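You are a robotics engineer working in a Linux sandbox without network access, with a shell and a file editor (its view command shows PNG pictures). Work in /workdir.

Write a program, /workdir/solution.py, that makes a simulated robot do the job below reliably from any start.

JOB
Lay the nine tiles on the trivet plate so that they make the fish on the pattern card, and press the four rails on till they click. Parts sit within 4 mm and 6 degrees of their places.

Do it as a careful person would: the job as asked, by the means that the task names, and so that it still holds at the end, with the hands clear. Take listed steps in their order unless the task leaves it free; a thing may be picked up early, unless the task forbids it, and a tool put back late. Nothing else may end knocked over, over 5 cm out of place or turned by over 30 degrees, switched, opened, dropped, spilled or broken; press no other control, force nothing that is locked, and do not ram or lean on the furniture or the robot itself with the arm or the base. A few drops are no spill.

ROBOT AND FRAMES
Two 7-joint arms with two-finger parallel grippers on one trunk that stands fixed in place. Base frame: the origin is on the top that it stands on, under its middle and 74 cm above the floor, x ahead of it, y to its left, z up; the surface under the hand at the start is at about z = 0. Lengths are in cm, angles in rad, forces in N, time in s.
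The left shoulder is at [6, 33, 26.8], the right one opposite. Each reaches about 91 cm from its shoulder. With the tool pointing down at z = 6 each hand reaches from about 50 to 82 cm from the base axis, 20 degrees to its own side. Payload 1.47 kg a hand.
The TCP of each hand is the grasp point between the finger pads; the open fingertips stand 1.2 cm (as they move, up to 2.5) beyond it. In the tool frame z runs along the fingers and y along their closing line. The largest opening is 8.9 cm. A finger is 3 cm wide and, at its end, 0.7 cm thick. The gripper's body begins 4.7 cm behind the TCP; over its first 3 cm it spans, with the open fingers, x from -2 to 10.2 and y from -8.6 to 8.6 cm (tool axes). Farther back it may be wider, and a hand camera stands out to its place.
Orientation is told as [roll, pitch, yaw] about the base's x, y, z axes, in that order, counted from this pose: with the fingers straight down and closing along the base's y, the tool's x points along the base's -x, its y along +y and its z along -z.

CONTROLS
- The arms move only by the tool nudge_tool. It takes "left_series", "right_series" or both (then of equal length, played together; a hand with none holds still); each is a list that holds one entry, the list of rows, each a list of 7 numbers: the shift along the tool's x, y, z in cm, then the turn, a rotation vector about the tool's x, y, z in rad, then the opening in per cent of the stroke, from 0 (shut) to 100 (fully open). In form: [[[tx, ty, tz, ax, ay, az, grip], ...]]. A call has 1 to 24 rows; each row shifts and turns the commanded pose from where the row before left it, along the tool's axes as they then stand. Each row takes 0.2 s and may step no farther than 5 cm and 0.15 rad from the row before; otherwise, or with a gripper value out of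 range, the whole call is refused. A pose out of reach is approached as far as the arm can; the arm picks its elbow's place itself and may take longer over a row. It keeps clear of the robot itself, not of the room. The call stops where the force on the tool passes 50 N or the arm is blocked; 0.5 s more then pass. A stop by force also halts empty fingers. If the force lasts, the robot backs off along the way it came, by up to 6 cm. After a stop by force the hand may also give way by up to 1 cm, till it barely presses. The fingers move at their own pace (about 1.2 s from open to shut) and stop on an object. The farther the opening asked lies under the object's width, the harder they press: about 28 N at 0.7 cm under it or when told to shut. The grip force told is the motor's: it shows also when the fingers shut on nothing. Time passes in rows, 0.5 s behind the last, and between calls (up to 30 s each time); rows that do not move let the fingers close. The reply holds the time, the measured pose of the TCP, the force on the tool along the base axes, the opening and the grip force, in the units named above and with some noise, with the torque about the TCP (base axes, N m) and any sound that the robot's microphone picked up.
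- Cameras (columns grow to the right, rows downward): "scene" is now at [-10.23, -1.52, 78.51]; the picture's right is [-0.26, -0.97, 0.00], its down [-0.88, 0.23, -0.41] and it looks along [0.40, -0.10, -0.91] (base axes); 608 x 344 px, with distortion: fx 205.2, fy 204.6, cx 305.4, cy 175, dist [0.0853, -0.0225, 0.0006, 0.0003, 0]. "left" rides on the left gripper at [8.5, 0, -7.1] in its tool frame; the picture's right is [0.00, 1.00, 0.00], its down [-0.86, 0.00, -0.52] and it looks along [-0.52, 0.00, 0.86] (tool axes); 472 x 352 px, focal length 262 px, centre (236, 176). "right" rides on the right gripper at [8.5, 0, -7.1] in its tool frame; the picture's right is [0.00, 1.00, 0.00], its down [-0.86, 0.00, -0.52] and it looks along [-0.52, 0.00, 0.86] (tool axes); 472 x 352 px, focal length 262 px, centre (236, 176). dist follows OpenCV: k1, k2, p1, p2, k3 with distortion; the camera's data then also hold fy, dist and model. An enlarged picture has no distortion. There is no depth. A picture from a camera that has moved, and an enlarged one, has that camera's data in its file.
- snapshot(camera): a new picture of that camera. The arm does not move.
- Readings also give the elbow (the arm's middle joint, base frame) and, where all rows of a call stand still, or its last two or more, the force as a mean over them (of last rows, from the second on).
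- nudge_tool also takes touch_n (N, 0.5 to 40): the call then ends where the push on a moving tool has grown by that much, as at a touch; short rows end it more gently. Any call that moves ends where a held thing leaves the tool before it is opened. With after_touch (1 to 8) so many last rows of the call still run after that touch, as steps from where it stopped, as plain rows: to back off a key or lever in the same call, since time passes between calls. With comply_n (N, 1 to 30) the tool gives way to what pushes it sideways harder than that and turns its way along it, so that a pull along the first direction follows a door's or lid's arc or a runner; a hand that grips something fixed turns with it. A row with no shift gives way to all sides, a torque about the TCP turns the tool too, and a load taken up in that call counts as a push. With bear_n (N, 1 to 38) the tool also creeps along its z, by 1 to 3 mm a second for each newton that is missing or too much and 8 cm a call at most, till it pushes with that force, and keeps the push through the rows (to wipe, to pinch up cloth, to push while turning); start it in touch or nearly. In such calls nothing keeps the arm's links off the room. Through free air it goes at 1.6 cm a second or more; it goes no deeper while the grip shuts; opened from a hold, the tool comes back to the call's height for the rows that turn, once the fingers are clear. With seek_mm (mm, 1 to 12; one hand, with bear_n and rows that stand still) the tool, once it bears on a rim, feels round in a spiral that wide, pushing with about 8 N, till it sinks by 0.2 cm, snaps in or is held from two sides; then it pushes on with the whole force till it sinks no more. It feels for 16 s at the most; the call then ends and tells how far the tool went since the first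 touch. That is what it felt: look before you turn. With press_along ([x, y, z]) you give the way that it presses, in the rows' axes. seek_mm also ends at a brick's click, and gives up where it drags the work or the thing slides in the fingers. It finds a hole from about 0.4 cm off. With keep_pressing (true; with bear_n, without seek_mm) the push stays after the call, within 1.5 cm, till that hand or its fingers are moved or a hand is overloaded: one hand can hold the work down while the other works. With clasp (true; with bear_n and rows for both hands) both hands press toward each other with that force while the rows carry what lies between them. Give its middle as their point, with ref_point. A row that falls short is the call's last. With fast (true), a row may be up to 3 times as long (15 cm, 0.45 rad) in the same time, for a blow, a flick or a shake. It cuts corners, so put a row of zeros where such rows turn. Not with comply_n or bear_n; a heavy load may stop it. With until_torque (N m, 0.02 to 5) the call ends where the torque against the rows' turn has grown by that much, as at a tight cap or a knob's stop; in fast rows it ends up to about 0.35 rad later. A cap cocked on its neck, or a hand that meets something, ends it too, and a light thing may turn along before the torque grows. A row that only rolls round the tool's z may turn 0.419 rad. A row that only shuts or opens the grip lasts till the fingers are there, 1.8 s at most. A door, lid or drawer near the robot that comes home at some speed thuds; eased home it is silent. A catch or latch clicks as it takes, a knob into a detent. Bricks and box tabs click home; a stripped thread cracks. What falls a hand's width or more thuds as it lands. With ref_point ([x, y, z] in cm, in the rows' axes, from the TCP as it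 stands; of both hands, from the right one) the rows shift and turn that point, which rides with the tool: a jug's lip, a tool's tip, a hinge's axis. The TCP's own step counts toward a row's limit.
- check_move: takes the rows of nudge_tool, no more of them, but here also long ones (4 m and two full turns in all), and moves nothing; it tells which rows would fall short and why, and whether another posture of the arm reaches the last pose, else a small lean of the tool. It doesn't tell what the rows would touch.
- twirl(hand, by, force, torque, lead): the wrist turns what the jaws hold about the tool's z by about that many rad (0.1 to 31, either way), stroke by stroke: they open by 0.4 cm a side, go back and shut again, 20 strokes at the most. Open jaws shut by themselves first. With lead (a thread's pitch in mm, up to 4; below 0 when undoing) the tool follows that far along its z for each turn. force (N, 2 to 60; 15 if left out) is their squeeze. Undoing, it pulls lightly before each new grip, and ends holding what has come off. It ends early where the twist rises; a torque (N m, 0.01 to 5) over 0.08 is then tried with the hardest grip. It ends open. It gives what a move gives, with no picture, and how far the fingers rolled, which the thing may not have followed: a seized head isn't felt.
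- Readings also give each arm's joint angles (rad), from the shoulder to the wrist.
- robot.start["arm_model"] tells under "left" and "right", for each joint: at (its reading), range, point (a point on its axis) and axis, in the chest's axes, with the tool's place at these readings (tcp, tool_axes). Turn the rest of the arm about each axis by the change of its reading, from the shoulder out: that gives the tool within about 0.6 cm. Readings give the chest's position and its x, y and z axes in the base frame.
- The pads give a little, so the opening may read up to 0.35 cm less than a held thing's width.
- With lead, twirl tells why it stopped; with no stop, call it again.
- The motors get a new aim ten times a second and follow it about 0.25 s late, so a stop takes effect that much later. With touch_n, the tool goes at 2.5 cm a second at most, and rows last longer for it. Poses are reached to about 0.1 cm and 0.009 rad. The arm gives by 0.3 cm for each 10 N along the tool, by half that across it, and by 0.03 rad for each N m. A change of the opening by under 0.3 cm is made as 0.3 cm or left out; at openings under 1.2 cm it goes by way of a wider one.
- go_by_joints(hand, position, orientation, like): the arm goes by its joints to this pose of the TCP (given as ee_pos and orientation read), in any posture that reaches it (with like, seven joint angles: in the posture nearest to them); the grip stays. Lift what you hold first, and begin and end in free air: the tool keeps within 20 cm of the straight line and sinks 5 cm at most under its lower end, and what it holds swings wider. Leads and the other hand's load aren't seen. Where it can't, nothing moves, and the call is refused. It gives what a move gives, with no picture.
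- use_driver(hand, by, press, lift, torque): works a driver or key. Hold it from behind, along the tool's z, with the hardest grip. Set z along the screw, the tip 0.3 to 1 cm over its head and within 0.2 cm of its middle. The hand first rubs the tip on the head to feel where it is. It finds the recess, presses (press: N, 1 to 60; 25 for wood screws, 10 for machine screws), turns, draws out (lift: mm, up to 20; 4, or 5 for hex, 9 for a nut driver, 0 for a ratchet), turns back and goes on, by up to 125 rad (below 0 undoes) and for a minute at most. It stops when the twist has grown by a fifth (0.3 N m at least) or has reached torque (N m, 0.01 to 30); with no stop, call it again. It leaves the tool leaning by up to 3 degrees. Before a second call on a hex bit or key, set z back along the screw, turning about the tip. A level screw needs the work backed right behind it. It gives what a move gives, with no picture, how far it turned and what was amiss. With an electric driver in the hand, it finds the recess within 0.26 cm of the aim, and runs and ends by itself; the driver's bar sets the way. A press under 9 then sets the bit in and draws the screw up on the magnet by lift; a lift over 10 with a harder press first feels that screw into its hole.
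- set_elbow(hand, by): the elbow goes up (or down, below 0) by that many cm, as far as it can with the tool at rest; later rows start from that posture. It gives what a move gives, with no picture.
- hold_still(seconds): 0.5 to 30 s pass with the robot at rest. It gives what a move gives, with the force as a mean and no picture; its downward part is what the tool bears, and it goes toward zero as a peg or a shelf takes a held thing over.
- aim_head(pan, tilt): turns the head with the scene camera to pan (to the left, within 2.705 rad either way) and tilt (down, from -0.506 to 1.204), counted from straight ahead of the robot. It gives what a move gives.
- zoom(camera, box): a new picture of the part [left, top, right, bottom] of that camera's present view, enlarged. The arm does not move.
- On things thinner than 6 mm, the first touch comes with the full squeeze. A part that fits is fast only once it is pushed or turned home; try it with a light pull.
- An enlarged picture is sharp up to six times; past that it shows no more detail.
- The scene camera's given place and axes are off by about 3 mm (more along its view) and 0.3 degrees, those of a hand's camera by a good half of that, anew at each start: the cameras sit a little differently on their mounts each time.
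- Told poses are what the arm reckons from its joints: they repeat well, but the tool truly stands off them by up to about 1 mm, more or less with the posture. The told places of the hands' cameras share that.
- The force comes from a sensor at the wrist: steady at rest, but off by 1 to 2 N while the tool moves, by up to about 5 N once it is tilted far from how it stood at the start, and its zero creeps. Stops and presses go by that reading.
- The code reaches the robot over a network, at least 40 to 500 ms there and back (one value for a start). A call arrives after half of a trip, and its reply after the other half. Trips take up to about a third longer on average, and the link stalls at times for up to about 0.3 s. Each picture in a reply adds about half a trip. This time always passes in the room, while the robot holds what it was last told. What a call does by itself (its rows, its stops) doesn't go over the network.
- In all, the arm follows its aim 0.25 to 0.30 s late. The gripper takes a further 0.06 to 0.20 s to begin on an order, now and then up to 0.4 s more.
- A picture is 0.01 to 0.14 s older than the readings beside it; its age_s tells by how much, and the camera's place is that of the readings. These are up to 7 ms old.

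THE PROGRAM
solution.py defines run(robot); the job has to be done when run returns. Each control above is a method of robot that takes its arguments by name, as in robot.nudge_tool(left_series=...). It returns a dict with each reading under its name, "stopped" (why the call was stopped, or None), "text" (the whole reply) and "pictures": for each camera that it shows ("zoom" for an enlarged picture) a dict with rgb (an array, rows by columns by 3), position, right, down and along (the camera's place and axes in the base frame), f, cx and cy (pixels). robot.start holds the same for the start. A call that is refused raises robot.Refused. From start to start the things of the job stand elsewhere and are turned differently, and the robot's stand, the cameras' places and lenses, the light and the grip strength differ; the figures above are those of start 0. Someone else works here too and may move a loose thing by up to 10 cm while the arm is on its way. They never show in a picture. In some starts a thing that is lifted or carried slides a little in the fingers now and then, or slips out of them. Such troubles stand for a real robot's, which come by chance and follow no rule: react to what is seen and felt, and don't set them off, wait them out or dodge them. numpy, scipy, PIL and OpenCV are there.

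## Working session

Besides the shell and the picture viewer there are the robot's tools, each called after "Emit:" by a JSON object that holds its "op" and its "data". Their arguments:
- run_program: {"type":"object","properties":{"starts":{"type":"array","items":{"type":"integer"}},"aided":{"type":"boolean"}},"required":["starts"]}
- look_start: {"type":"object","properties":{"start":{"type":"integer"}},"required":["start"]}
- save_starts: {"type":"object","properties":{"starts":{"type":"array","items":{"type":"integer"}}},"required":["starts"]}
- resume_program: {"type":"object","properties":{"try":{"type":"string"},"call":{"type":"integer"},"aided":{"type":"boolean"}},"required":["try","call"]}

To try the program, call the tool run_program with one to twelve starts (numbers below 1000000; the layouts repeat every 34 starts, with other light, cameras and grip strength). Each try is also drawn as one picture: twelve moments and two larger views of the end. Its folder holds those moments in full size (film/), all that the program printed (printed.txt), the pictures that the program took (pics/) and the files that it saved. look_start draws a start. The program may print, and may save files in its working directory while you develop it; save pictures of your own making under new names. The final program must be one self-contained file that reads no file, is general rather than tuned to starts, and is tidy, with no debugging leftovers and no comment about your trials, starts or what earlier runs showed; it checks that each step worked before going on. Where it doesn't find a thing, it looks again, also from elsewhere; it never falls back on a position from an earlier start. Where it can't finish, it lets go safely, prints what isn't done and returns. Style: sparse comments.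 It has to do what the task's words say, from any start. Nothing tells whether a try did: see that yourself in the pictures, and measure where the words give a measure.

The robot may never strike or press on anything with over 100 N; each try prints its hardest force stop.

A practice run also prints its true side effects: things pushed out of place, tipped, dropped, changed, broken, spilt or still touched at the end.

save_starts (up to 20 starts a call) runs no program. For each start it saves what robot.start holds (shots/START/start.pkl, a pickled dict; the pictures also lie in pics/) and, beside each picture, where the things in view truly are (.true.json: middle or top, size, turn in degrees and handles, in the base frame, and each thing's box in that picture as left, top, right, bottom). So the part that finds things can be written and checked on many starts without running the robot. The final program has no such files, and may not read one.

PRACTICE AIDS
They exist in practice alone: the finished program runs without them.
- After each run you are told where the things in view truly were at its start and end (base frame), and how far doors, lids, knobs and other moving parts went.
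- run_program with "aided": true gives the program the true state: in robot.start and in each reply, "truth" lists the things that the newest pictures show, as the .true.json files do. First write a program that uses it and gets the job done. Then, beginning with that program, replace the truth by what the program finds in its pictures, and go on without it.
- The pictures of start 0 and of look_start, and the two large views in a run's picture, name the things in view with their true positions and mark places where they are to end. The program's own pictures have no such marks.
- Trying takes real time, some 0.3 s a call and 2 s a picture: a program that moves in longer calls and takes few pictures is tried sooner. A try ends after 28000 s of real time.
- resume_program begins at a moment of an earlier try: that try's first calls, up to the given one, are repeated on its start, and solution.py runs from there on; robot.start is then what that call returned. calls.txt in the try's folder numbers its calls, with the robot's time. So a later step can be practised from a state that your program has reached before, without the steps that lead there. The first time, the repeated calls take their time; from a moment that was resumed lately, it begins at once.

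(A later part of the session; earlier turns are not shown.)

```bash
cd /workdir; cat src/60_job.py
```

```text
class Job:
    def __init__(self, robot):
        self.rig = Rig(robot)
        self.bench = Bench(self.rig)
        self.held = None
        self.trail = []
        self.brought = None
        self.tries = Counter()

    def takes(self, part, grips, stand_in=None):
        return self.bench.planner.takes(stand_in or part, grips, lambda points: self.bench.distance(points, part))

    def laying_grips(self, part, goal):
        """Upright grips, as deep as the fingers' room at the goal allows."""
        grips = []
        for turn in part.turns:
            deep = part.grip(DEEP, turn)
            tips = fingertips(*tool_for(deep, goal, LAID_TOP), part.width + 0.6, tip_length(part.width))
            roomy = part.rail is None and self.bench.distance(tips, part).min() > 0.2
            grips.append(deep if roomy else part.grip(SHALLOW, turn))
        return grips

    def resting_places(self, part):
        """Free poses on the open table, the likeliest first."""
        bench = self.bench
        yaws = part.pose[2] + np.arange(1 if part.rail is None else 4) * np.pi / 4
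        poses = np.array(list(itertools.product(range(18, 62, 3), range(-48, 49, 3), yaws)))
        poses = poses[bench.off_table(poses) < 0]
        rims = np.array([placed(pose, part.rim()) for pose in poses])
        free = bench.distance(rims.reshape(-1, 3) + 0.5 * UP, part).reshape(len(poses), -1).min(1) - 3 * part.on_edge
        room = np.minimum(bench.room.fixed_distance(rims).min(1), 18)
        cost = 0.05 * np.linalg.norm(poses[:, :2] - part.centre[:2], axis=1) - room - np.minimum(free, 4)
        chosen = []
        for i in np.argsort(cost):
            if free[i] > 2.0 and all(np.linalg.norm(poses[i, :2] - c[:2]) > 8 for c in chosen):
                chosen.append(poses[i])
        return chosen[:12]

    def staging_plan(self, part, goals, least):
        """A plan that brings the part to a place from where it is easier to lay, or None."""
        planner = self.bench.planner
        takes = self.takes(part, part.any_grips())
        takes = sorted(takes, key=lambda take: take.cost + 3 * max(2.5 - take.margin, 0))[:60]
        best = None
        for pose in self.resting_places(part) if takes else []:
            stand_in = Part(np.r_[pose[:2], THICKNESS], turn3(pose[2]), part.tile, part.rail)
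            onward = planner.plans(stand_in, self.takes(part, self.laying_grips(stand_in, goals[0]), stand_in), goals, LAID_TOP)
            if not onward or onward[0].margin < least:
                continue
            there = planner.routes(part, takes, [pose + [0, 0, turn] for turn in part.turns], part.thickness)
            if there and there[0].margin > least:
                best, least = there[0], min(there[0].margin, onward[0].margin) + 0.3
                if least > min(2.0, max(take.margin for take in takes)):
                    break
        return best

    def choose_plan(self, part, goals):
        """A plan that leads to one of the goals, or to a better place where that is tight; or None."""
        flat = part.lies_on(0) and not part.on_edge and not self.bench.over_plate(part)
        takes = self.takes(part, self.laying_grips(part, goals[0])) if flat else []
        plan = next(iter(self.bench.planner.routes(part, takes, goals, LAID_TOP) if takes else []), None)
        staging = None
        if plan is None or plan.margin < 1.5:
            staging = self.staging_plan(part, goals, -0.3 if plan is None else plan.margin + 0.4)
        elif plan.cost > 6:
            staging = self.staging_plan(part, goals, 1.5)
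            staging = staging if staging and staging.cost < plan.cost - 2 else None
        print("DEV plan", part.name, part.centre.round(1), plan and (plan.hand, round(float(plan.cost), 1), round(float(plan.margin), 1), plan.bend), "t", self.rig.state["t"])  # DEV
        print("DEV STAGING", staging.goal.round(1), staging.hand, round(staging.cost, 1), round(staging.margin, 1), np.arccos(-staging.grip.axes[2, 2]).round(2), staging.grip.offset.round(1)) if staging else 0  # DEV
        return staging or plan

    def note_roll(self, part):
        """Tells whether this is the rail last brought to a seat. If it now lies flat outside, it has rolled onto its other face."""
        kind, seat, face_down = self.brought
        off = relative(self.bench.plate, part.pose) - seat
        same = kind == part.rail and np.linalg.norm(off[:2]) < 11.5 and abs(np.sin(off[2])) < 0.5
        if same:
            part.face_down = face_down != (off[:2] @ seat[:2] / PIN_LINE > 1.7 and not part.on_edge)
            print("DEV ROLL", face_down, "->", part.face_down, round(off[:2] @ seat[:2] / PIN_LINE, 1), "ON EDGE" * part.on_edge)  # DEV
        return same

    def fetch(self, part):
        """Carries a part over its seat and gives that seat; or only to a better place, and gives None."""
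        bench = self.bench
        fallen = self.brought and self.note_roll(part)
        seats = bench.seats(part)
        goals = [compose(bench.plate, seat) for seat in seats]
        plan = self.choose_plan(part, goals)
        misses = sum(np.linalg.norm(at[:2] - part.centre[:2]) < 1.5 for _, at, _ in bench.planner.missed)
        if (plan is None or plan.margin < 0.7 or misses > 2) and self.drag(part):
            return None
        if plan is None:
            bench.forget(part, part.centre)
            raise Setback(f"no way was found to bring {part.name} to its place")
        if not self.take(part, plan):
            return None
        if fallen:
            self.brought = None
        self.carry(plan)
        seat = next((seat for seat, goal in zip(seats, goals) if goal is plan.goal), None)
        if seat is None:
            self.put_down(plan.goal)
        return seat

    def holds(self):
        part, hand, _ = self.held
        return abs(self.rig.opening(hand) - part.width + 0.1) < 0.45

    def check_hold(self):
        if not self.holds():
            raise Setback(f"{self.held[0].name} is not in the fingers")

    def approach(self, part, plan, opening):
        """Hovers over a part and measures it anew; False if it lies too far from where the plan has it."""
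        rig, bench, hand = self.rig, self.bench, plan.hand
        if hand not in bench.calibrated:
            bench.calibrate(hand)
        bench.use(hand)
        bench.planner.missed.append((hand, *part.tool(plan.grip)))
        rig.set_opening(hand, opening)
        rig.travel(hand, plan.hover)
        centre, axes, width = part.centre, part.axes, part.width
        if not bench.refind(rig.look(hand), part):
            raise Setback(f"{part.name} is not where it was seen")
        shift, turn = part.centre - centre, Rotation.from_matrix(part.axes @ axes.T).magnitude()
        print("DEV refind", shift.round(2), round(turn, 2), np.degrees(part.axes[2, :2]).round(1))  # DEV
        near = np.linalg.norm(shift) < np.clip(plan.margin, 0.4, 1.8) and abs(shift[2]) < 0.3 and turn < 0.1
        if near or np.linalg.norm(shift[:2]) > 0.4:
            bench.planner.missed.pop()
        return not bench.adopt(part) and near and width == part.width

    def way_out(self, part):
        """The short straight shift that gives a part the most room, or None."""
        bench = self.bench
        ways = np.array([length * unit(a) for length in (0, 2, 3.5, 5.5) for a in np.arange(16) * np.pi / 8])
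        rim = part.centre + part.rim() @ part.axes.T - 0.5 * UP
        rims = rim + at_height(np.linspace(0, ways, 5), 0)[:, :, None]
        free = bench.distance(rims.reshape(-1, 3), part).reshape(rims.shape[:3]).min(-1)
        room = bench.room.fixed_distance(rims).min(-1)
        gain = np.minimum(room[-1], 8) + 3 * np.minimum(free[-1], 2) - 0.1 * np.linalg.norm(ways, axis=1)
        blocked = np.minimum(free, room).min(0) < min(free[0, 0], room[0, 0], 0.6) - 0.15
        gain[blocked | (bench.off_table(part.centre[:2] + ways) > max(bench.off_table(part.centre), 0) + 1.5)] = -np.inf
        return ways[gain.argmax()] if gain.max() > gain[0] + 0.7 else None

    def drag(self, part):
        """Draws a part that is hard to get round into the open, with the fingertips on its top. False if that is no use."""
        rig, bench = self.rig, self.bench
        way = None if part.on_edge else self.way_out(part)
        plan = way is not None and bench.planner.drag(part, way)
        if not plan:
            return False
        print("DEV DRAG", part.name, way.round(1), plan.hand, round(plan.margin, 1), plan.grip.axes[:, 2].round(2))  # DEV
        openings = [o for o in (5, 3.5, 2) if bench.planner.margins(plan.hand, plan.hover, o)[0] > min(plan.margin, 1)]
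        if self.approach(part, plan, max(openings, default=0)):
            hand, (p, R) = plan.hand, part.tool(plan.grip)
            bench.planner.missed.append((hand, p, R))
            rig.set_opening(hand, 0)
            rig.glide(hand, [(p + 1.2 * UP, R)])
            if rig.feel(hand, -1.8 * UP):
                rig.bear(hand, 7, rig.rows(hand, [(rig.pose(hand)[0] + np.r_[way, 0], R)], 0.3))
                part.centre = part.centre + np.r_[way, 0]
                bench.charted &= not bench.over_plate(part)
            rig.shift(hand, 3 * UP, 1.0)
        return True

    def take(self, part, plan):
        """Grips a part; False if it lies too far from where the plan has it."""
        rig, bench, hand, width = self.rig, self.bench, plan.hand, part.width
        if not self.approach(part, plan, width + 1.1):
            return False
        p, R = part.tool(plan.grip)
        bench.planner.missed.append((hand, p, R))
        if bench.distance(fingertips(p, R, width + 1.1, tip_length(width)), part).min() < 0.15:
            rig.set_opening(hand, width + 0.6)
        rig.glide(hand, [(p - 3 * R[:, 2], R), (p - 1.4 * R[:, 2], R)])
        rig.feel(hand, p - rig.pose(hand)[0])
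        at, axes = rig.pose(hand)
        if at[2] > p[2] + 0.35:
            print("DEV short", rig.reply["stopped"], (at - p).round(2), rig.state[hand + "_contact_force"])  # DEV
            raise Setback(f"the fingers did not get down round {part.name}")
        self.held = part, hand, Grip(part.axes.T @ (at - part.centre), part.axes.T @ axes)
        self.trail = [(at, axes)]
        rig.set_opening(hand, width - 0.8)
        print("DEV gripped", rig.opening(hand), rig.state[hand + "_gripper_force"], (at - p).round(2), "depth", round(tip_length(width) - self.held[2].offset[2], 2))  # DEV
        self.check_hold()
        bench.planner.missed.pop()
        return True

    def carry(self, plan):
        part, hand, _ = self.held
        p, R = self.trail[0]
        way = carry_way(part.pose, plan.goal, plan.spin, plan.bend)
        tops = np.maximum(CARRY_GAP + part.thickness, part.centre[2] + 2.2 - 0.2 * np.arange(len(way)))
        tops[-1] = CARRY_GAP + part.thickness
        self.trail += [(p + 1.5 * UP, R), *zip(*tool_for(plan.grip, way, tops))]
        stopped = self.rig.glide(hand, self.trail[1:])
        print("DEV carry stopped", stopped, self.rig.pose(hand)[0].round(1)) if stopped else 0  # DEV
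        self.check_hold()
        if stopped or np.linalg.norm(self.rig.pose(hand)[0] - self.trail[-1][0]) > 1.0:
            raise Setback(f"{part.name} could not be carried: {stopped}")

    def let_go(self):
        part, hand, _ = self.held
        self.rig.set_opening(hand, max(part.width, self.rig.opening(hand)) + 0.6)
        self.held = None
        p, R = self.rig.pose(hand)
        self.rig.glide(hand, [(p - 1.5 * R[:, 2], R), (p - 1.5 * R[:, 2] + 3.5 * UP, R)])

    def tipping_pose(self, pose):
        """The tool's pose that leans a rail on edge past its tipping point, and where the rail then comes to lie."""
        part, hand, grip = self.held
        # A rail gets on edge by rolling off the plate, so the face that was on top looks away from the plate.
        away = np.sign(part.axes[:2, 1] @ (part.centre[:2] - self.bench.plate[:2])) or 1
        for side in (away, -away) if part.face_down else (-away, away):
            edge = np.array([0, side * THICKNESS / 2, -RAIL_WIDTH])
            axes = turn3(pose[2]) @ Rotation.from_rotvec([-side * 0.68, 0, 0]).as_matrix()
            p, R = placed(pose, edge * [1, 1, 0] + UP) + axes @ (grip.offset - edge), axes @ grip.axes
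            q, reached = self.rig.room.arms[hand].inverse(self.rig.room.joints[hand][None], p, R, 20)
            if reached[0] and self.bench.planner.margins(hand, q, part.width)[0] > 0.3:
                print("DEV TIPPING", "away" if side == away else "back", part.face_down)  # DEV
                part.face_down = (side == away) != part.face_down
                return (p, R), compose(pose, (0, side * (THICKNESS + RAIL_WIDTH) / 2, 0))
        raise Setback("there is no room to lay a rail flat")

    def put_down(self, pose):
        part, hand, grip = self.held
        tool = tool_for(grip, pose, THICKNESS + 1.5)
        if part.on_edge:
            tool, pose = self.tipping_pose(pose)
        self.rig.glide(hand, [tool])
        self.rig.feel(hand, -1.9 * UP)
        self.check_hold()
        self.let_go()
        part.on_edge = False
        part.lay(pose, THICKNESS)

    def recover(self):
        """Empties the hand after a setback: what it still holds goes back the way it came."""
        if self.held is None:
            return
        rig, (part, hand, grip) = self.rig, self.held
        if self.holds() and len(self.trail) > 1:
            p, R = rig.pose(hand)
            k = np.argmin([np.linalg.norm(at - p) + 5 * np.linalg.norm(axes - R) for at, axes in self.trail[1:]]) + 1
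            rig.glide(hand, [(np.r_[p[:2], self.trail[k][0][2]], R), *self.trail[k:0:-1]])
        kept = self.holds()
        self.brought = None if kept else self.brought
        if kept or rig.opening(hand) > part.width - 0.5:
            rig.feel(hand, (tip_length(part.width) + 0.1 - rig.pose(hand)[0][2]) * UP)
        else:
            rig.shift(hand, 1.5 * UP)
        p, R = rig.pose(hand)
        self.let_go()
        if not kept or np.linalg.norm(p - self.trail[0][0]) > 1:
            self.bench.forget(part, p - R @ grip.axes.T @ grip.offset)
            self.bench.charted = not self.bench.laid()

    def sight_held(self):
        """Measures the plate and the part in the fingers in one picture. Gives the grip as it truly is."""
        bench, (part, hand, grip) = self.bench, self.held
        view = self.rig.look(hand)
        p, R = view.tool
        axes = R @ grip.axes.T
        centre = p - axes @ grip.offset
        whole = view.open.copy()
        view.hide(box_corners(centre, axes, np.r_[-part.half - 0.3, -THICKNESS], np.r_[part.half + 0.3, 0.1]))
        bench.sight_plate(view, False)
        view.open = whole
        fit = bench.fit(view, part, centre, axes, ANYHOW, 0.75)
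        if fit is None and part.rail is None:
            fit = bench.finder.search(view, part.tile, centre[:2], 3)
        if fit is None or fit[1][2, 2] < np.cos(0.2):
            raise Setback(f"{part.name} does not sit well in the fingers")
< truncated lines 276-336 >
...ow sides of the fingers."""
        rig, bench = self.rig, self.bench
        across = outward[::-1]
        middle = (part.seat[:2] @ outward + TILE_SIDE / 2 + FINGER_HALF) * outward
        middle += relative(bench.plate, part.pose)[:2] @ across * across
        start = bench.excess(part, outward) + 0.35

        def pose(out, side):
            return compose(bench.plate, np.r_[middle + out * outward + side * across, np.arctan2(*outward[::-1])])

        def room(side, opening):
            tips = [fingertips(np.r_[at[:2], PLATE_TOP + 0.5], tool_axes(at[2]), opening, 0) for at in (pose(start, side), pose(0.5, side))]
            return min(bench.distance(np.vstack(tips), part).min(), 0.4) + 0.03 * (opening - abs(side))

        side, opening = max(itertools.product(np.linspace(-0.6, 0.6, 13), (2.8, 2.0, 1.3)), key=lambda way: room(*way))
        level, over = PLATE_TOP + 0.5 + tip_length(opening), pose(start, side)
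        hovers = [(np.r_[over[:2], level + 4.5], tool_axes(over[2] + turn)) for turn in (0, np.pi)]
        hand = room(side, opening) > 0.2 and bench.reach(hovers, 0.7, opening, drop=4.5)
        if not hand:
            raise Setback(f"there is no room to push {part.name}")
        bench.charted = False
        bench.sight_plate(rig.look(hand), False)
        R = rig.pose(hand)[1]
        begin, end = (np.r_[pose(out, side)[:2], level] for out in (start, -deeper))
        print("DEV PUSH", part.name, hand, outward, "excess", round(start - 0.35, 2), "aim", round(-deeper, 2), round(side, 1), opening, "room", round(room(side, opening), 2), "cam out", bool(R[:2, 0] @ unit(over[2]) > 0))  # DEV
        rig.glide(hand, [(begin + 1.2 * UP, R)])
        rig.settle(hand, begin + 1.2 * UP, R)
        if not rig.feel(hand, -1.2 * UP):
            rig.glide(hand, [(end, R)], 0.1, touch_n=6)
            print("DEV pushed", (10 * (rig.pose(hand)[0] - end)[:2] @ turn2(over[2])).round(1), round(rig.pose(hand)[0][2] - level, 2), rig.reply["stopped"], rig.state[hand + "_contact_force"])  # DEV
        rig.glide(hand, [(np.r_[begin[:2], rig.pose(hand)[0][2]], R), (begin + 3 * UP, R)], 0.6)

    def set_rail(self, part):
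        """Lowers a rail onto its pins, a hair outside so that it misses what lies there already."""
        rig, bench = self.rig, self.bench
        seat = self.fetch(part)
        if seat is None:
            return
        hand, outward = self.held[1], seat[:2] / PIN_LINE
        bias = np.clip(bench.beside(seat)[0][0], (0.06, 0.1)[part.rail], 0.1)
        bench.charted = False
        self.brought = part.rail, seat, part.face_down
        if part.face_down:
            return self.turn_over(part, seat)
        for out, along in ((0, 0), (0.07, 0), (-0.07, 0), (0.13, 0), (0.03, 0.1), (0.03, -0.1)):
            self.sight_held()
            rig.heard_click = False
            height = self.lower(seat + np.r_[(bias + out) * outward + along * unit(seat[2]), 0])
            print("DEV lowered", round(height, 2), round(bias, 2), out, along, rig.state[hand + "_contact_force"])  # DEV
            if ON_PINS < height < THICKNESS - 0.07:
                was = rig.pose(hand)[0]  # DEV
                rig.nudge(hand, [[0, 0, 0, 0, 0, 0, rig.grip[hand]]] * 8, bear_n=8, comply_n=1.5)
                height = self.held_height()
                print("DEV eased", round(height, 2), "out/along", (10 * (rig.pose(hand)[0] - was)[:2] @ turn2(bench.plate[2]) @ np.array([outward, unit(seat[2])]).T).round(1), rig.state[hand + "_contact_force"], rig.reply["stopped"])  # DEV
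            if height < ON_PINS:
                self.let_go()
                part.lay(compose(bench.plate, seat), LAID_TOP)
                part.seat = seat
                return
            rig.shift(hand, (CARRY_GAP - PLATE_TOP - height) * UP, 1.0)
        raise Setback(f"{part.name} does not go onto its pins")

    def tip_height(self, hand):
        """How far the shut fingertips stand above a seated top."""
        return self.rig.pose(hand)[0][2] - tip_length(0) - LAID_TOP

    def rock_rail(self, hand, outward):
        """Rocks a rail that is caught at one end with the fingertips on its top, till it drops on both pins."""
        rig, middle = self.rig, self.rig.pose(hand)[0]
        for out in (0.15, -0.15, 0.3, -0.3, 0.45, -0.45):
            if self.tip_height(hand) < DROPPED:
                return
            p, R = rig.pose(hand)
            rig.bear(hand, 6, rig.rows(hand, [(np.r_[middle[:2] + out * outward, p[2]], R)], 0.05))
            rig.bear(hand, 6)
            print("DEV rocked", out, round((rig.pose(hand)[0] - middle)[:2] @ outward, 2), round(self.tip_height(hand), 2), rig.state[hand + "_contact_force"], rig.reply["stopped"])  # DEV

    def press_rail(self, part):
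        """Presses a rail till it snaps home. One that goes right down without a click lies face down."""
        rig, bench = self.rig, self.bench
        hand = self.touch(part)
        bench.charted = False
        start = self.tip_height(hand)  # DEV
        self.rock_rail(hand, turn2(bench.plate[2]) @ part.seat[:2] / PIN_LINE)
        if abs(self.tip_height(hand)) > DROPPED:
            part.seat = None
            bench.forget(part, part.centre)
            raise Setback(f"{part.name} does not sit on its pins")
        for force in (8, 16, 24, 30, 36):
            stopped = rig.nudge(hand, [[0] * 7] * 5, bear_n=force, comply_n=4)
            print("DEV press", force, round(start, 2), round(self.tip_height(hand), 2), rig.state[hand + "_contact_force"], rig.reply.get("heard"))  # DEV
            if rig.heard_click and force >= 24:
                break
        rig.bear(hand, 8)
        part.clicked, rig.heard_click = rig.heard_click, False
        part.face_down = not part.clicked and not stopped
        self.brought = None
        rig.shift(hand, 2.5 * UP, 1.0)

    def lift_rail(self, part):
        """Clasps a rail by its ends with both hands, lifts it off its pins and leaves it lying on the tiles."""
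        rig, bench = self.rig, self.bench
        inward = np.r_[turn2(bench.plate[2]) @ part.seat[:2] / -PIN_LINE, 0]
        lift, aside = 1.8 * UP, 2.6 * inward
        holds = bench.planner.clasp(part, lift + aside)
        if holds is None:
            raise Setback(f"there is no room to take {part.name} off again")
        bench.use(None)
        for hand, (hover, _, _) in holds.items():
            bench.working.add(hand)
            rig.set_opening(hand, 0)
            rig.travel(hand, hover)
        bench.charted = False
        for hand, (_, p, R) in holds.items():
            rig.glide(hand, [(p + 1.2 * UP, R)])
            if rig.feel(hand, -1.2 * UP):
                raise Setback(f"the fingers did not get down beside {part.name}")
        for way, count in ((0 * UP, 5), (lift, 12), (aside, 8), (-0.5 * UP, 4)):
            stopped = rig.clasp(7, way, count)
            print("DEV CLASP", stopped, [((rig.pose(h)[0] - holds[h][1]) @ np.array([part.axes[:, 0], inward, UP]).T).round(2) for h in HANDS], [(np.array(rig.state[h + "_contact_force"]) @ np.array([part.axes[:, 0], inward, UP]).T).round(1) for h in HANDS])  # DEV
            if stopped:
                break
        for hand, (_, p, _) in holds.items():
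            rig.shift(hand, 0.6 * np.sign((p - part.centre) @ part.axes[:, 0]) * part.axes[:, 0], 0.3)
        for hand in HANDS:
            bench.rise(hand)
        part.seat = None
        part.centre = part.centre + aside + THICKNESS * UP

    def turn_over(self, part, seat):
        """Lets the held rail roll off the pins of a seat, onto its other face or half way there."""
        self.sight_held()
        self.lower(seat * [1.06, 1.06, 1])
        self.let_go()
        self.bench.forget(part, compose(self.bench.plate, 1.4 * seat))
        print("DEV TURNED")  # DEV

    def centre_tile(self, part):
        """Draws a framed tile to the middle of its place, with the fingertips on its top."""
        rig, way = self.rig, np.r_[-self.bench.stray(part), 0]
        self.bench.charted = False
        hand = self.touch(part)
        rig.bear(hand, 7)
        goal = rig.pose(hand)[0] + way
        for _ in range(4):
            p, R = rig.pose(hand)
            left = (goal - p) * [1, 1, 0]
            print("DEV CENTRE", part.tile, (10 * way[:2] @ turn2(self.bench.plate[2])).round(1), "left", (10 * left[:2] @ turn2(self.bench.plate[2])).round(1), rig.state[hand + "_contact_force"], rig.reply["stopped"])  # DEV
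            if left @ way < 0.15 * way @ way or rig.bear(hand, 7, rig.rows(hand, [(p + left, R)], 0.05)):
                break
        rig.shift(hand, 2.5 * UP, 1.0)

    def sweep(self, seat):
        """Wipes a rail that leans on the pins or the rim of the plate out onto the table, with the shut fingertips."""
        rig, bench = self.rig, self.bench
        outward = np.r_[turn2(bench.plate[2]) @ seat[:2] / PIN_LINE, 0]
        line = placed(compose(bench.plate, seat), at_height(np.linspace((-10, 0), (10, 0), 9), 1))
        lengths = np.arange(5, 12 if seat[1] > 0 else 8, 0.5)
        length = max((d for d in lengths if bench.room.fixed_distance(line + d * outward).min() > 0.5), default=4.5)
        spot = Part(np.r_[bench.plate[:2], LAID_TOP + 0.3] + PITCH * outward, turn3(bench.plate[2]))
        plan = bench.planner.drag(spot, length * outward[:2])
        if not plan:
            raise Setback("there is no room to clear the pins")
        hand, (p, R) = plan.hand, spot.tool(plan.grip)
        print("DEV SWEEP", seat, hand, round(plan.margin, 1), length)  # DEV
        bench.use(hand)
        rig.set_opening(hand, 0)
        rig.travel(hand, plan.hover)
        bench.charted = False
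        rig.glide(hand, [(p + 3 * UP, R)])
        if not rig.feel(hand, -3 * UP) and not rig.shift(hand, 4.4 * outward, 0.3, touch_n=6):
            rig.bear(hand, 4, rig.rows(hand, [(p + length * outward, R)], 0.35))
        print("DEV swept", ((rig.pose(hand)[0] - p) @ np.array([outward, UP]).T).round(1), rig.reply["stopped"])  # DEV
        rig.shift(hand, 4 * UP, 1.0)

    def sweeps(self):
        """Steps that clear an empty seat where a rail keeps getting lost."""
        bench = self.bench
        surveys = self.tries["survey", len(bench.laid())]
        if surveys and bench.leads and sum(part.rail is not None for part in bench.parts) < 4:
            for number, (_, seat) in enumerate(SEATS):
                if bench.rail_on(seat) is None and np.linalg.norm(compose(bench.plate, 1.2 * seat)[:2] - bench.leads[-1]) < 5.5:
                    yield ("sweep", number, surveys // 3), 1, self.sweep, (seat,)

    def pushes(self, seat, limit):
        """Steps that push back the tiles which stand too far into the room of the next part."""
        for excess, tile, outward in self.bench.beside(seat):
            what = "push", tile.tile, *outward
            if excess > limit:
                yield what, 6, self.push_tile, (tile, outward, min(0.02 + 0.05 * self.tries[what], 0.15))

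    def steps(self):
        """What is to be done, the most pressing first, as (what, how often it may be tried, step, arguments)."""
        bench = self.bench
        if bench.finder is None:
            yield "card", 3, bench.read_card, ()
            return
        if bench.plate_known:
            yield from self.sweeps()
        if bench.missing():
            yield ("survey", len(bench.laid())), 12, bench.survey, ()
        if not bench.plate_known:
            return
        if not bench.charted:
            yield ("chart", len(bench.laid())), 40, bench.chart, ()
        for part in sorted(filter(bench.over_plate, bench.loose()), key=lambda part: -part.centre[2]):
            yield ("clear", part.name, len(bench.laid())), 10, self.fetch, (part,)
        for index in TILE_ORDER:
            part = bench.tile(index)
            if part is not None and part.seat is None:
                yield from self.pushes(cell_of(part), 0.24)
                yield ("lay", index), 16, self.lay_tile, (part,)
        for number, (kind, seat) in enumerate(SEATS) if sum(part.rail is None for part in bench.laid()) == 9 else ():
            part = bench.rail_on(seat)
            spare = [rail for rail in bench.loose() if rail.rail == kind]
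            if part is not None and part.face_down:
                yield ("lift", number), 5, self.lift_rail, (part,)
            elif part is not None and not part.clicked:
                yield ("press", number), 6, self.press_rail, (part,)
            elif part is None and spare:
                goal = compose(bench.plate, seat)[:2]
                part = min(spare, key=lambda rail: np.linalg.norm(rail.centre[:2] - goal))
                yield from self.pushes(seat, 0.11 if self.tries["set", number] < 3 else 0.04)
                yield ("set", number), 16, self.set_rail, (part,)
        if sum(part.clicked for part in bench.laid()) == 4:
            strays = {part: np.linalg.norm(bench.stray(part)) for part in bench.laid() if part.rail is None}
            for part in sorted(strays, key=strays.get, reverse=True):
                if strays[part] > STRAY_LIMIT:
                    yield ("centre", part.tile), 3, self.centre_tile, (part,)

    def work(self):
        while True:
            chosen = next((step for step in self.steps() if self.tries[step[0]] < step[1]), None)
            if chosen is None:
                return
            what, _, step, arguments = chosen
            self.tries[what] += 1
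            if self.rig.state["t"] > 2600: return print("DEV OUT OF TIME")  # DEV
            try:
                step(*arguments)
            except (Setback, ValueError, cv2.error) as setback:
                print(f"Setback: {setback}.")
                print("DEV SETBACK", setback, self.rig.state["t"], "" if type(setback) is Setback else "CRASH" + __import__("traceback").format_exc())  # DEV
                self.recover()

    def undone(self):
        bench = self.bench
        left = []
        for index in range(9):
            part = bench.tile(index)
            if part is None or part.seat is None:
                left.append(f"tile {index + 1} is not laid")
            elif np.linalg.norm(bench.stray(part)) > 0.4 or abs(relative(bench.plate, part.pose)[2]) > 0.1:
                left.append(f"tile {index + 1} lies off its place")
        rails = sum(part.clicked for part in bench.laid())
        return left + ([f"{4 - rails} of the rails are not pressed on"] if rails < 4 else [])

    def withdraw(self):
        if self.held:
            self.let_go()
        if self.bench.room.card is not None:
            self.bench.use(None)

    def run(self):
        for stage in (self.work, self.withdraw):
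            try:
                stage()
            except Setback as setback:
                print(f"Stopped: {setback}.")
        left = self.undone()
        print(f"Not done: {'; '.join(left)}." if left else "The fish is laid and the four rails are pressed on.")


def run(robot):
    Job(robot).run()
```

```bash
cd /workdir; cat src/30_rig.py; cat dev/flip.py; cat dev/sub.py; sed -n 274,338p src/60_job.py
```

```text
class Setback(Exception):
    """A step did not work out; the caller may try it another way."""


class Rig:
    """The robot's controls, with poses as arrays and moves checked against the room."""

    def __init__(self, robot):
        self.robot = robot
        self.room = Room(robot.start)
        self.state = dict(robot.start)
        self.reply = robot.start
        self.grip = {h: 100.0 for h in HANDS}
        self.mount = {h: np.zeros(6) for h in HANDS}
        self.head = None
        self.heard_click = False
        self.random = np.random.default_rng(0)

    def call(self, name, **arguments):
        try:
            self.reply = getattr(self.robot, name)(**arguments)
        except self.robot.Refused as refusal:
            raise Setback(f"{name} refused: {refusal}") from None
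        self.state.update(self.reply)
        self.heard_click |= any(sound in str(self.reply.get("heard")) for sound in ("snap", "click"))
        print("DEV heard", self.reply["heard"], name, self.state["t"]) if self.reply.get("heard") else 0  # DEV
        print("DEV STOPPED", name, self.state["t"], self.reply["stopped"][:120], [f.name for f in __import__("traceback").extract_stack()[-7:-1]]) if self.reply.get("stopped") and "as was asked" not in self.reply["stopped"] and "left the tool" not in self.reply["stopped"] else 0  # DEV
        for h in HANDS:
            self.room.joints[h] = np.array(self.state[h + "_joint angles"])
        return self.reply

    def pose(self, hand):
        R = Rotation.from_euler("xyz", self.state[hand + "_orientation"]).as_matrix() @ DOWN
        return np.array(self.state[hand + "_ee_pos"]), R

    def opening(self, hand):
        return self.state[hand + "_opening"]

    def rows(self, hand, poses, step, turn=0.14):
        p, R = self.pose(hand)
        rows = []
        for goal, axes in poses:
            twist = Rotation.from_matrix(R.T @ axes).as_rotvec()
            n = int(np.ceil(max(np.linalg.norm(goal - p) / step, np.linalg.norm(twist) / turn, 1e-6)))
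            for _ in range(n):
                rows.append([*map(float, R.T @ (goal - p) / n), *map(float, twist / n), self.grip[hand]])
                R = R @ Rotation.from_rotvec(twist / n).as_matrix()
            p = goal
        return rows

    def nudge(self, hand, rows, **options):
        """Plays the rows; returns why they were stopped, if they were."""
        for i in range(0, len(rows), 24):
            if self.call("nudge_tool", **{hand + "_series": [rows[i:i + 24]]}, **options)["stopped"]:
                return self.reply["stopped"]
        return None

    def glide(self, hand, poses, step=4.0, **options):
        return self.nudge(hand, self.rows(hand, poses, step), **options)

    def shift(self, hand, by, step=4.0, **options):
        p, R = self.pose(hand)
        return self.glide(hand, [(p + by, R)], step, **options)

    def set_opening(self, hand, opening):
        grip = float(np.clip(100 * opening / STROKE, 0, 100))
        if grip != self.grip[hand] or abs(self.opening(hand) - opening) > 0.3:
            self.grip[hand] = grip
            self.nudge(hand, [[0, 0, 0, 0, 0, 0, grip]])

    def travel(self, hand, goal):
        """Goes by the joints to a posture, on a way that is clear."""
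        arm = self.room.arms[hand]
        for _ in range(3):
            start, rest = self.room.joints[hand], self.room.rest[hand]
            way = self.find_way(hand, start, goal)
            if way is None:
                out, back = self.find_way(hand, start, rest), self.find_way(hand, rest, goal)
                if out is None or back is None:
                    raise Setback(f"no clear way for the {hand} arm")
                way = out + back[1:]
            for q in [q for a, b in zip(way, way[1:]) for q in self.split_leg(arm, a, b)]:
                self.go(hand, q)
                joints = arm.forward([q, self.room.joints[hand]])[2]
                print("DEV ASTRAY", hand, q.round(2), self.room.joints[hand].round(2)) if np.abs(joints[0] - joints[1]).max() > 3 else 0  # DEV
                if np.abs(joints[0] - joints[1]).max() > 4 and q is not goal:
                    break
            else:
                return
        raise Setback(f"the {hand} arm does not keep to its way")

    def go(self, hand, q, halvings=2):
        """One leg by the joints; where that is refused, by halves, and at last in a straight line."""
        arm, start = self.room.arms[hand], self.room.joints[hand]
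        p, R = (v[0] for v in arm.forward(q)[:2])
        angles = Rotation.from_matrix(R @ DOWN).as_euler("xyz")
        try:
            self.call("go_by_joints", hand=hand, position=p.tolist(), orientation=angles.tolist(), like=q.tolist())
        except Setback:
            print("DEV REFUSED", hand, self.room.joints[hand].round(2), q.round(2), p.round(0), halvings)  # DEV
            end, reached = arm.inverse(start[None], p, R, 15)
            if halvings:
                for part_way in ((start + q) / 2, q):
                    self.go(hand, part_way, halvings - 1)
            elif reached[0] and np.min(self.room.clearance(hand, np.linspace(start, end[0], 8), self.opening(hand), self.room.joints)) > 1:
                self.glide(hand, [(p, R)], 2.0)
            else:
                raise
        if self.reply["stopped"] or np.linalg.norm(self.pose(hand)[0] - p) > 1.5:
            raise Setback(f"the {hand} arm was held up: {self.reply['stopped']}")

    def split_leg(self, arm, a, b):
        t = np.linspace(0, 1, 9)[:, None]
        p = arm.forward(a + t * (b - a))[0]
        if segment_distance(p, p[0], p[-1]).max() < 12 and p[:, 2].min() > min(p[0, 2], p[-1, 2]) - 3:
            return [b]
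        return self.split_leg(arm, a, (a + b) / 2) + self.split_leg(arm, (a + b) / 2, b)

    def waypoints(self, arm, ends, count, scatter):
        """Postures to go by: the ends raised, and scattered ones with the tool hanging down."""
        p, R = arm.forward(ends)[:2]
        raised, lifted = arm.inverse(np.tile(ends, (2, 1)), np.r_[p + 10 * UP, p + 24 * UP], np.r_[R, R], 15)
        q = ends[0] + self.random.uniform(-0.1, 1.1, (count, 7)) * (ends[1] - ends[0]) + self.random.normal(0, scatter, (count, 7))
        q = np.clip(q - self.random.uniform(0, 0.6, (count, 1)) * np.eye(7)[1], arm.low + 0.1, arm.high - 0.1)
        p, R = arm.forward(q)[:2]
        yaws = np.arctan2(-R[:, 1, 0] - R[:, 0, 1], R[:, 1, 1] - R[:, 0, 0])
        q, reached = arm.inverse(q, np.c_[p[:, :2], np.clip(p[:, 2], 18, 55)], tool_axes(yaws), 12)
        return np.r_[raised[lifted], q[reached]]

    def find_way(self, hand, start, goal):
        """Postures with clear straight legs between them, or None."""
        arm, opening = self.room.arms[hand], self.opening(hand)

        def leeway(q):
            """Room, room to the robot itself, height, the wrist's distance from the first axis, and the tool's hang."""
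            at, axes, points, _ = arm.forward(q)
            wrist = np.linalg.norm(points[:, 5, :2] - arm.base, axis=1)
            return np.stack([*self.room.clearance(hand, q, opening, self.room.joints), at[:, 2], wrist, -axes[:, 2, 2]], 1)

        def clear(a, b):
            return (leeway(np.linspace(a, b, 4 + int(np.abs(b - a).max() / 0.05))) > needs).all()

        ends = np.array([start, goal])
        needs = np.minimum((3, 2, 9, 9, 0.5), leeway(ends).min(0) - (0.3, 0.3, 0.7, 0.5, 0.1))
        if clear(start, goal):
            return [start, goal]
        for count, scatter in ((30, 0.3), (150, 0.35), (600, 0.5), (1500, 0.8)):
            nodes = self.waypoints(arm, ends, count, scatter)
            nodes = np.r_[ends, nodes[(leeway(nodes) > needs + (0.5, 0.5, 0, 2, 0)).all(1)]]
            apart = np.linalg.norm((nodes[:, None] - nodes) * (1, 1, 1, 1, 0.7, 0.7, 0.3), axis=-1)
            queue, done = [(0, 0, [0])], set()
            while queue:
                _, length, way = heapq.heappop(queue)
                i = way[-1]
                if i in done or len(way) > 1 and not clear(nodes[way[-2]], nodes[i]):
                    continue
                if i == 1:
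                    return [*nodes[way[:-1]], goal]
                done.add(i)
                for j in {1, *np.argsort(apart[i])[:16].tolist()} - done:
                    heapq.heappush(queue, (length + apart[i, j] + 1.3 * apart[j, 1], length + apart[i, j] + 0.4, way + [j]))

    def best_posture(self, hand, poses, margin, opening, drop):
        """The easiest posture for any of the poses that is clear there and so much lower, as (cost, posture)."""
        arm = self.room.arms[hand]
        q = np.vstack([arm.postures(p, R) for p, R in poses])
        if not len(q):
            return np.inf, None
        at, axes = arm.forward(q)[:2]
        low, reached = arm.inverse(q, at - drop * UP, axes, 8)
        room = np.min([self.room.clearance(hand, state, opening, self.room.rest) for state in (q, low)], axis=(0, 1))
        cost = np.maximum(arm.strain(q), arm.strain(low)) + 0.1 * np.abs(q - self.room.joints[hand]).sum(1)
        cost[(room < margin) | ~reached | (drop > 0) & (np.minimum(low - arm.low, arm.high - low).min(1) < 0.1)] = np.inf
        return cost.min(), q[cost.argmin()]

    def settle(self, hand, p, R):
        """Goes to a pose, anew where the joints came to rest too far off."""
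        for _ in range(3):
            at, axes = self.pose(hand)
            if np.linalg.norm((at - p)[:2]) + 4 * abs(Rotation.from_matrix(axes @ R.T).as_rotvec()[2]) < 0.085:
                return
            self.glide(hand, [(p, R)], 2.0)

    def bear(self, hand, force, rows=(), way=-UP):
        """Pushes with a force, at rest and then through the rows."""
        rest = [[0, 0, 0, 0, 0, 0, self.grip[hand]]] * 3
        return self.nudge(hand, rest + list(rows), bear_n=force, press_along=(way @ self.pose(hand)[1]).tolist())

    def clasp(self, force, way, count):
        """Both hands press toward each other with a force, at rest and then while they shift together in so many rows."""
        series = {hand + "_series": [[[0, 0, 0, 0, 0, 0, self.grip[hand]]] * 3
                                     + [[*map(float, way @ self.pose(hand)[1] / count), 0, 0, 0, self.grip[hand]]] * count]
                  for hand in HANDS}
        return self.call("nudge_tool", **series, bear_n=force, clasp=True)["stopped"]

    def feel(self, hand, by):
        """Moves slowly; tells whether it met something."""
        return self.shift(hand, by, 0.13, touch_n=4) is not None

    def look(self, hand):
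        picture = self.call("snapshot", camera=hand)["pictures"][hand]
        return View(picture, self.pose(hand), self.opening(hand), self.mount[hand])

    def aim(self, pan, tilt):
        self.call("aim_head", pan=float(np.clip(pan, -2.7, 2.7)), tilt=float(np.clip(tilt, 0, 1.2)))
        self.head = self.call("snapshot", camera="scene")["pictures"]["scene"]

    def zoom(self, points):
        """An enlarged picture from the head that holds the points."""
        head = self.head
        local = (points - head["position"]) @ np.array([head["right"], head["down"], head["along"]]).T
        lens = np.array([[head["f"], 0, head["cx"]], [0, head.get("fy", head["f"]), head["cy"]], [0, 0, 1]])
        rays = at_height(np.clip(local[:, :2] / np.maximum(local[:, 2:], 1), -1.6, 1.6), 1)
        pixels = cv2.projectPoints(rays, np.zeros(3), np.zeros(3), lens, np.array(head.get("dist", [0] * 5), float))[0][:, 0]
        size = np.array(np.shape(head["rgb"])[1::-1])
        low = np.clip(pixels.min(0), 0, size - 30)
        box = np.r_[low, np.clip(pixels.max(0), low + 30, size)]
        return View(self.call("zoom", camera="scene", box=box.astype(int).tolist())["pictures"]["zoom"])


_set = Job.set_rail
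_state = {}


def _bad_set(self, part):
    if not _state:
        rng = np.random.default_rng(int(abs(self.rig.robot.start["left_ee_pos"][0] * 1000 + self.rig.robot.start["right_ee_pos"][1] * 777)))
        _state["at"] = {int(rng.integers(9, 11)): rng.random() < 0.5, int(rng.choice([11, 12])): 1}
    if _state["at"].pop(len(self.bench.laid()), 0):
        print("DEV MISPLACE flip", len(self.bench.laid()), self.rig.state["t"])
        part.face_down = True
    return _set(self, part)


Job.set_rail = _bad_set
def sub(f,a,b):
    f='/workdir/src/'+f+'.py'; s=open(f).read(); assert s.count(a)==1,(f,s.count(a),a); open(f,'w').write(s.replace(a,b))
def between(f,a,b,new):
    f='/workdir/src/'+f+'.py'; s=open(f).read(); assert s.count(a)==1,(f,a); i=s.index(a); j=s.index(b,i+1) if b else len(s); open(f,'w').write(s[:i]+new+s[j:])
        if fit is None or fit[1][2, 2] < np.cos(0.2):
            raise Setback(f"{part.name} does not sit well in the fingers")
        free = fit  # DEV
        if fit[1][2, 2] > np.cos(0.06):
            level = turn3(flat_pose(*fit[:2])[2])
            if part.rail is not None and abs(fit[0][2] - centre[2]) < 0.45:
                fit = bench.fit(view, part, view.on_level(view.project(fit[0]), centre[2]), level, LEVEL) or fit
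            else:
                fit = bench.fit(view, part, fit[0], level, RAISED, 0.75) or fit
        centre, axes = fit[:2]
        seen = Grip(axes.T @ (p - centre), axes.T @ R)
        print("DEV held", bench.match, (seen.offset - grip.offset).round(2), np.degrees(Rotation.from_matrix(seen.axes @ grip.axes.T).as_rotvec()).round(1), np.degrees(free[1][2, :2]).round(1))  # DEV
        self.held = part, hand, seen
        return seen

    def lower(self, pose):
        """Lowers the held part over a pose on the plate till it touches. Gives how far it then stands above its seat."""
        rig, (_, hand, grip) = self.rig, self.held
        above = tool_for(grip, compose(self.bench.plate, pose), LAID_TOP + THICKNESS + 0.35)
        rig.glide(hand, [(np.r_[above[0][:2], max(rig.pose(hand)[0][2] - 0.3, above[0][2])], above[1]), above], 1.0)
        rig.settle(hand, *above)
        self.check_hold()
        rig.feel(hand, -(THICKNESS + 0.8) * UP)
        return self.held_height()

    def held_height(self):
        self.check_hold()
        _, hand, grip = self.held
        p, R = self.rig.pose(hand)
        return (p - R @ grip.axes.T @ grip.offset)[2] - LAID_TOP

    def lay_tile(self, part):
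        """Lowers a tile a little outside its cell and slides it up to its neighbours."""
        rig, bench = self.rig, self.bench
        cell = self.fetch(part)
        if cell is None:
            return
        grip, hand = self.sight_held(), self.held[1]
        bench.charted = False
        outside = cell + np.r_[0.42 * CELLS[part.tile], 0]
        height = self.lower(outside)
        print("DEV lowered", round(height, 2))  # DEV
        if height > THICKNESS - 0.2:
            raise Setback(f"{part.name} came down on something")
        way = [tool_for(grip, compose(bench.plate, pose), LAID_TOP + height + 0.13) for pose in (outside, cell)]
        rig.glide(hand, way, 0.15)
        rig.settle(hand, *way[1])
        self.let_go()
        part.lay(compose(bench.plate, cell), LAID_TOP)
        part.seat = cell

    def touch(self, part):
        """Sets the shut fingertips on a laid part. Gives the hand."""
        spot = part.centre
        hand = self.bench.reach([(spot + 6 * UP, tool_axes(part.pose[2] + turn)) for turn in part.turns], 0.7, 0.0, drop=3.8)
        if hand is None:
            raise Setback(f"{part.name} is out of reach")
        self.rig.glide(hand, [(spot + (tip_length(0) + 1.5) * UP, self.rig.pose(hand)[1])])
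        self.rig.feel(hand, -2.0 * UP)
        return hand

    def push_tile(self, part, outward, deeper):
        """Pushes a laid tile back into its cell from one side, with the narrow sides of the fingers."""
        rig, bench = self.rig, self.bench
        across = outward[::-1]
```

```bash
cd /workdir; grep -h "DEV press" runs/05[0-9]_start*/dev.log runs/060_start*/dev.log 2>/dev/null | grep snap | awk '{print $3}' | sort -n | uniq -c; grep -h -B3 "DEV STOPPED" runs/060_start*/dev.log | cut -c1-260; ls runs | tail -15
```

```text
     20 16
     56 24
      1 30
DEV press 24 0.01 0.0 [-1.2, 2.9, 21.5] None
DEV press 30 0.01 0.0 [-1.5, 4.4, 29.3] None
DEV press 36 0.01 0.0 [-1.3, 4.6, 35.4] None
DEV STOPPED nudge_tool 605.1 stopped in row 3 (left hand): the force on the tool passed its limit at 50 N (the readings are from after the stop); the ['run', 'run', 'work', 'press_rail', 'bear', 'nudge']
--
DEV press 24 0.0 -0.01 [-1.1, 1.7, 21.2] None
DEV press 30 0.0 -0.01 [-1.3, 3.0, 29.0] None
DEV press 36 0.0 -0.01 [-0.6, 1.7, 34.0] None
DEV STOPPED nudge_tool 1182.0 stopped in row 3 (left hand): the force on the tool passed its limit at 50 N (the readings are from after the stop); the ['run', 'run', 'work', 'press_rail', 'bear', 'nudge']
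--
DEV press 24 -0.05 -0.06 [-3.5, -2.4, 23.1] None
DEV press 30 -0.05 -0.07 [-1.9, -0.7, 27.4] None
DEV press 36 -0.05 -0.07 [-1.6, -2.0, 35.1] None
DEV STOPPED nudge_tool 607.3 stopped in row 3 (right hand): the force on the tool passed its limit at 50 N (the readings are from after the stop); th ['run', 'run', 'work', 'press_rail', 'bear', 'nudge']
--
DEV press 24 0.02 0.02 [-0.7, 1.4, 21.5] None
DEV press 30 0.02 0.02 [-0.9, 1.8, 28.1] None
DEV press 36 0.02 0.02 [-0.3, 2.1, 34.3] None
DEV STOPPED nudge_tool 1072.7 stopped in row 3 (left hand): the force on the tool passed its limit at 50 N (the readings are from after the stop); the ['run', 'run', 'work', 'press_rail', 'bear', 'nudge']
--
DEV press 24 0.03 0.0 [-2.9, -1.6, 23.1] None
DEV press 30 0.03 -0.01 [-3.2, -0.9, 30.1] None
DEV press 36 0.03 -0.01 [-3.1, -0.1, 34.6] None
DEV STOPPED nudge_tool 847.5 stopped in row 3 (right hand): the force on the tool passed its limit at 50 N (the readings are from after the stop); th ['run', 'run', 'work', 'press_rail', 'bear', 'nudge']
--
DEV press 24 -0.01 -0.03 [-2.5, 2.6, 22.3] None
DEV press 30 -0.01 -0.03 [-1.2, 1.5, 27.2] None
DEV press 36 -0.01 -0.03 [-1.0, 1.6, 34.7] None
DEV STOPPED nudge_tool 637.2 stopped in row 3 (left hand): the force on the tool passed its limit at 50 N (the readings are from after the stop); the ['run', 'run', 'work', 'press_rail', 'bear', 'nudge']
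--
DEV press 24 0.01 0.0 [-0.2, 2.7, 22.0] None
DEV press 30 0.01 0.0 [-0.2, 2.5, 28.2] None
DEV press 36 0.01 0.0 [0.2, 1.3, 33.8] None
DEV STOPPED nudge_tool 1053.8 stopped in row 3 (left hand): the force on the tool passed its limit at 50 N (the readings are from after the stop); the ['run', 'run', 'work', 'press_rail', 'bear', 'nudge']
056_start146
058_start136
059_start136
060_start124
060_start126
060_start127
060_start130
060_start133
060_start135
060_start136
060_start138
060_start141
060_start144
060_start145
060_start146
```

```bash
cd /workdir; grep -h "DEV press" runs/*/dev.log 2>/dev/null | grep -E "snap|click" | awk '{print $3}' | sort -n | uniq -c; echo; grep -h -A1 "DEV press 30" runs/*/dev.log | grep -A1 -E "snap|click" | cut -c1-200 | head -60
```

```text
    120 16
    332 24
     12 30

DEV press 30 0.13 0.0 [-2.4, -2.2, 27.4] '236]\nchest position: [-0.02, -0.01, 26.81]\nchest axes: [[1.0, 0.0, 0.0003], [0.0, 1.0, -0.0001], [-0.0003, 0.0001, 1.0]]\nhead pan, tilt: [0.0, 1.15]\nheard
DEV press 36 0.13 0.0 [-2.0, -1.1, 33.4] 
--
DEV press 30 0.09 -0.02 [-3.1, -1.0, 27.9] snap
DEV plate [-1.2  0.7  0. ] [0. 0.] 44 -0.0
--
DEV press 30 0.16 0.03 [-1.0, 3.2, 27.0] snap
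DEV plate [-0.8 -0.4  0. ] [ 8. 38.] 42 0.07
--
DEV press 30 0.14 0.01 [-0.7, -3.4, 28.1] snap
DEV plate [-0.1 -0.3  0. ] [ 8. 38.] 42 0.02
--
DEV press 30 0.11 -0.03 [-4.0, 3.3, 29.4] snap
DEV plate [ 0.3 -1.1  0. ] [ 8. 38.] 42 -0.04
--
DEV press 30 0.1 -0.03 [-1.8, 0.7, 27.0] snap
DEV plate [ 0.7 -0.7  0.1] [ 8. 38.] 42 -0.03
--
DEV press 30 0.12 -0.01 [-2.5, 2.0, 28.2] snap
DEV plate [0.3 0.9 0. ] [0. 0.] 44 -0.02
--
DEV press 30 0.12 0.0 [-4.2, -2.4, 28.3] snap
DEV plate [-0.2  0.   0. ] [0. 0.] 44 -0.0
--
DEV press 30 0.14 -0.01 [-4.1, -0.4, 28.0] snap
DEV plate [-0.2  0.3  0. ] [0. 0.] 44 0.03
--
DEV press 30 0.13 -0.02 [-3.1, -0.3, 27.2] snap
DEV plate [ 0.2  0.5 -0. ] [ 8. 38.] 42 0.04
--
DEV press 30 0.12 -0.01 [-6.3, -0.2, 29.3] snap
DEV plate [ 1.3 -0.1  0.1] [ 8. 57.] 42 0.05
--
DEV press 30 0.12 -0.01 [-1.3, 2.5, 28.4] snap
DEV plate [-0.2  0.2 -0. ] [0. 0.] 44 -0.01
```

```bash
cd /workdir; d=runs/060_start138; ls $d; grep -n -B6 -A3 -E "847\.[0-9]" $d/calls.txt | cut -c1-330
```

```text
calls.txt
dev.log
film
film.png
pics
printed.txt
solution.py
488-488 838.5 s nudge_tool
489-489 840.1 s nudge_tool
490-490 841.7 s nudge_tool
491-491 843.3 s nudge_tool
492-492 844.9 s nudge_tool
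493-493 846.5 s nudge_tool
494:494 847.5 s nudge_tool
495-495 848.6 s nudge_tool
496-496 849.5 s nudge_tool
497-497 851.4 s nudge_tool
```

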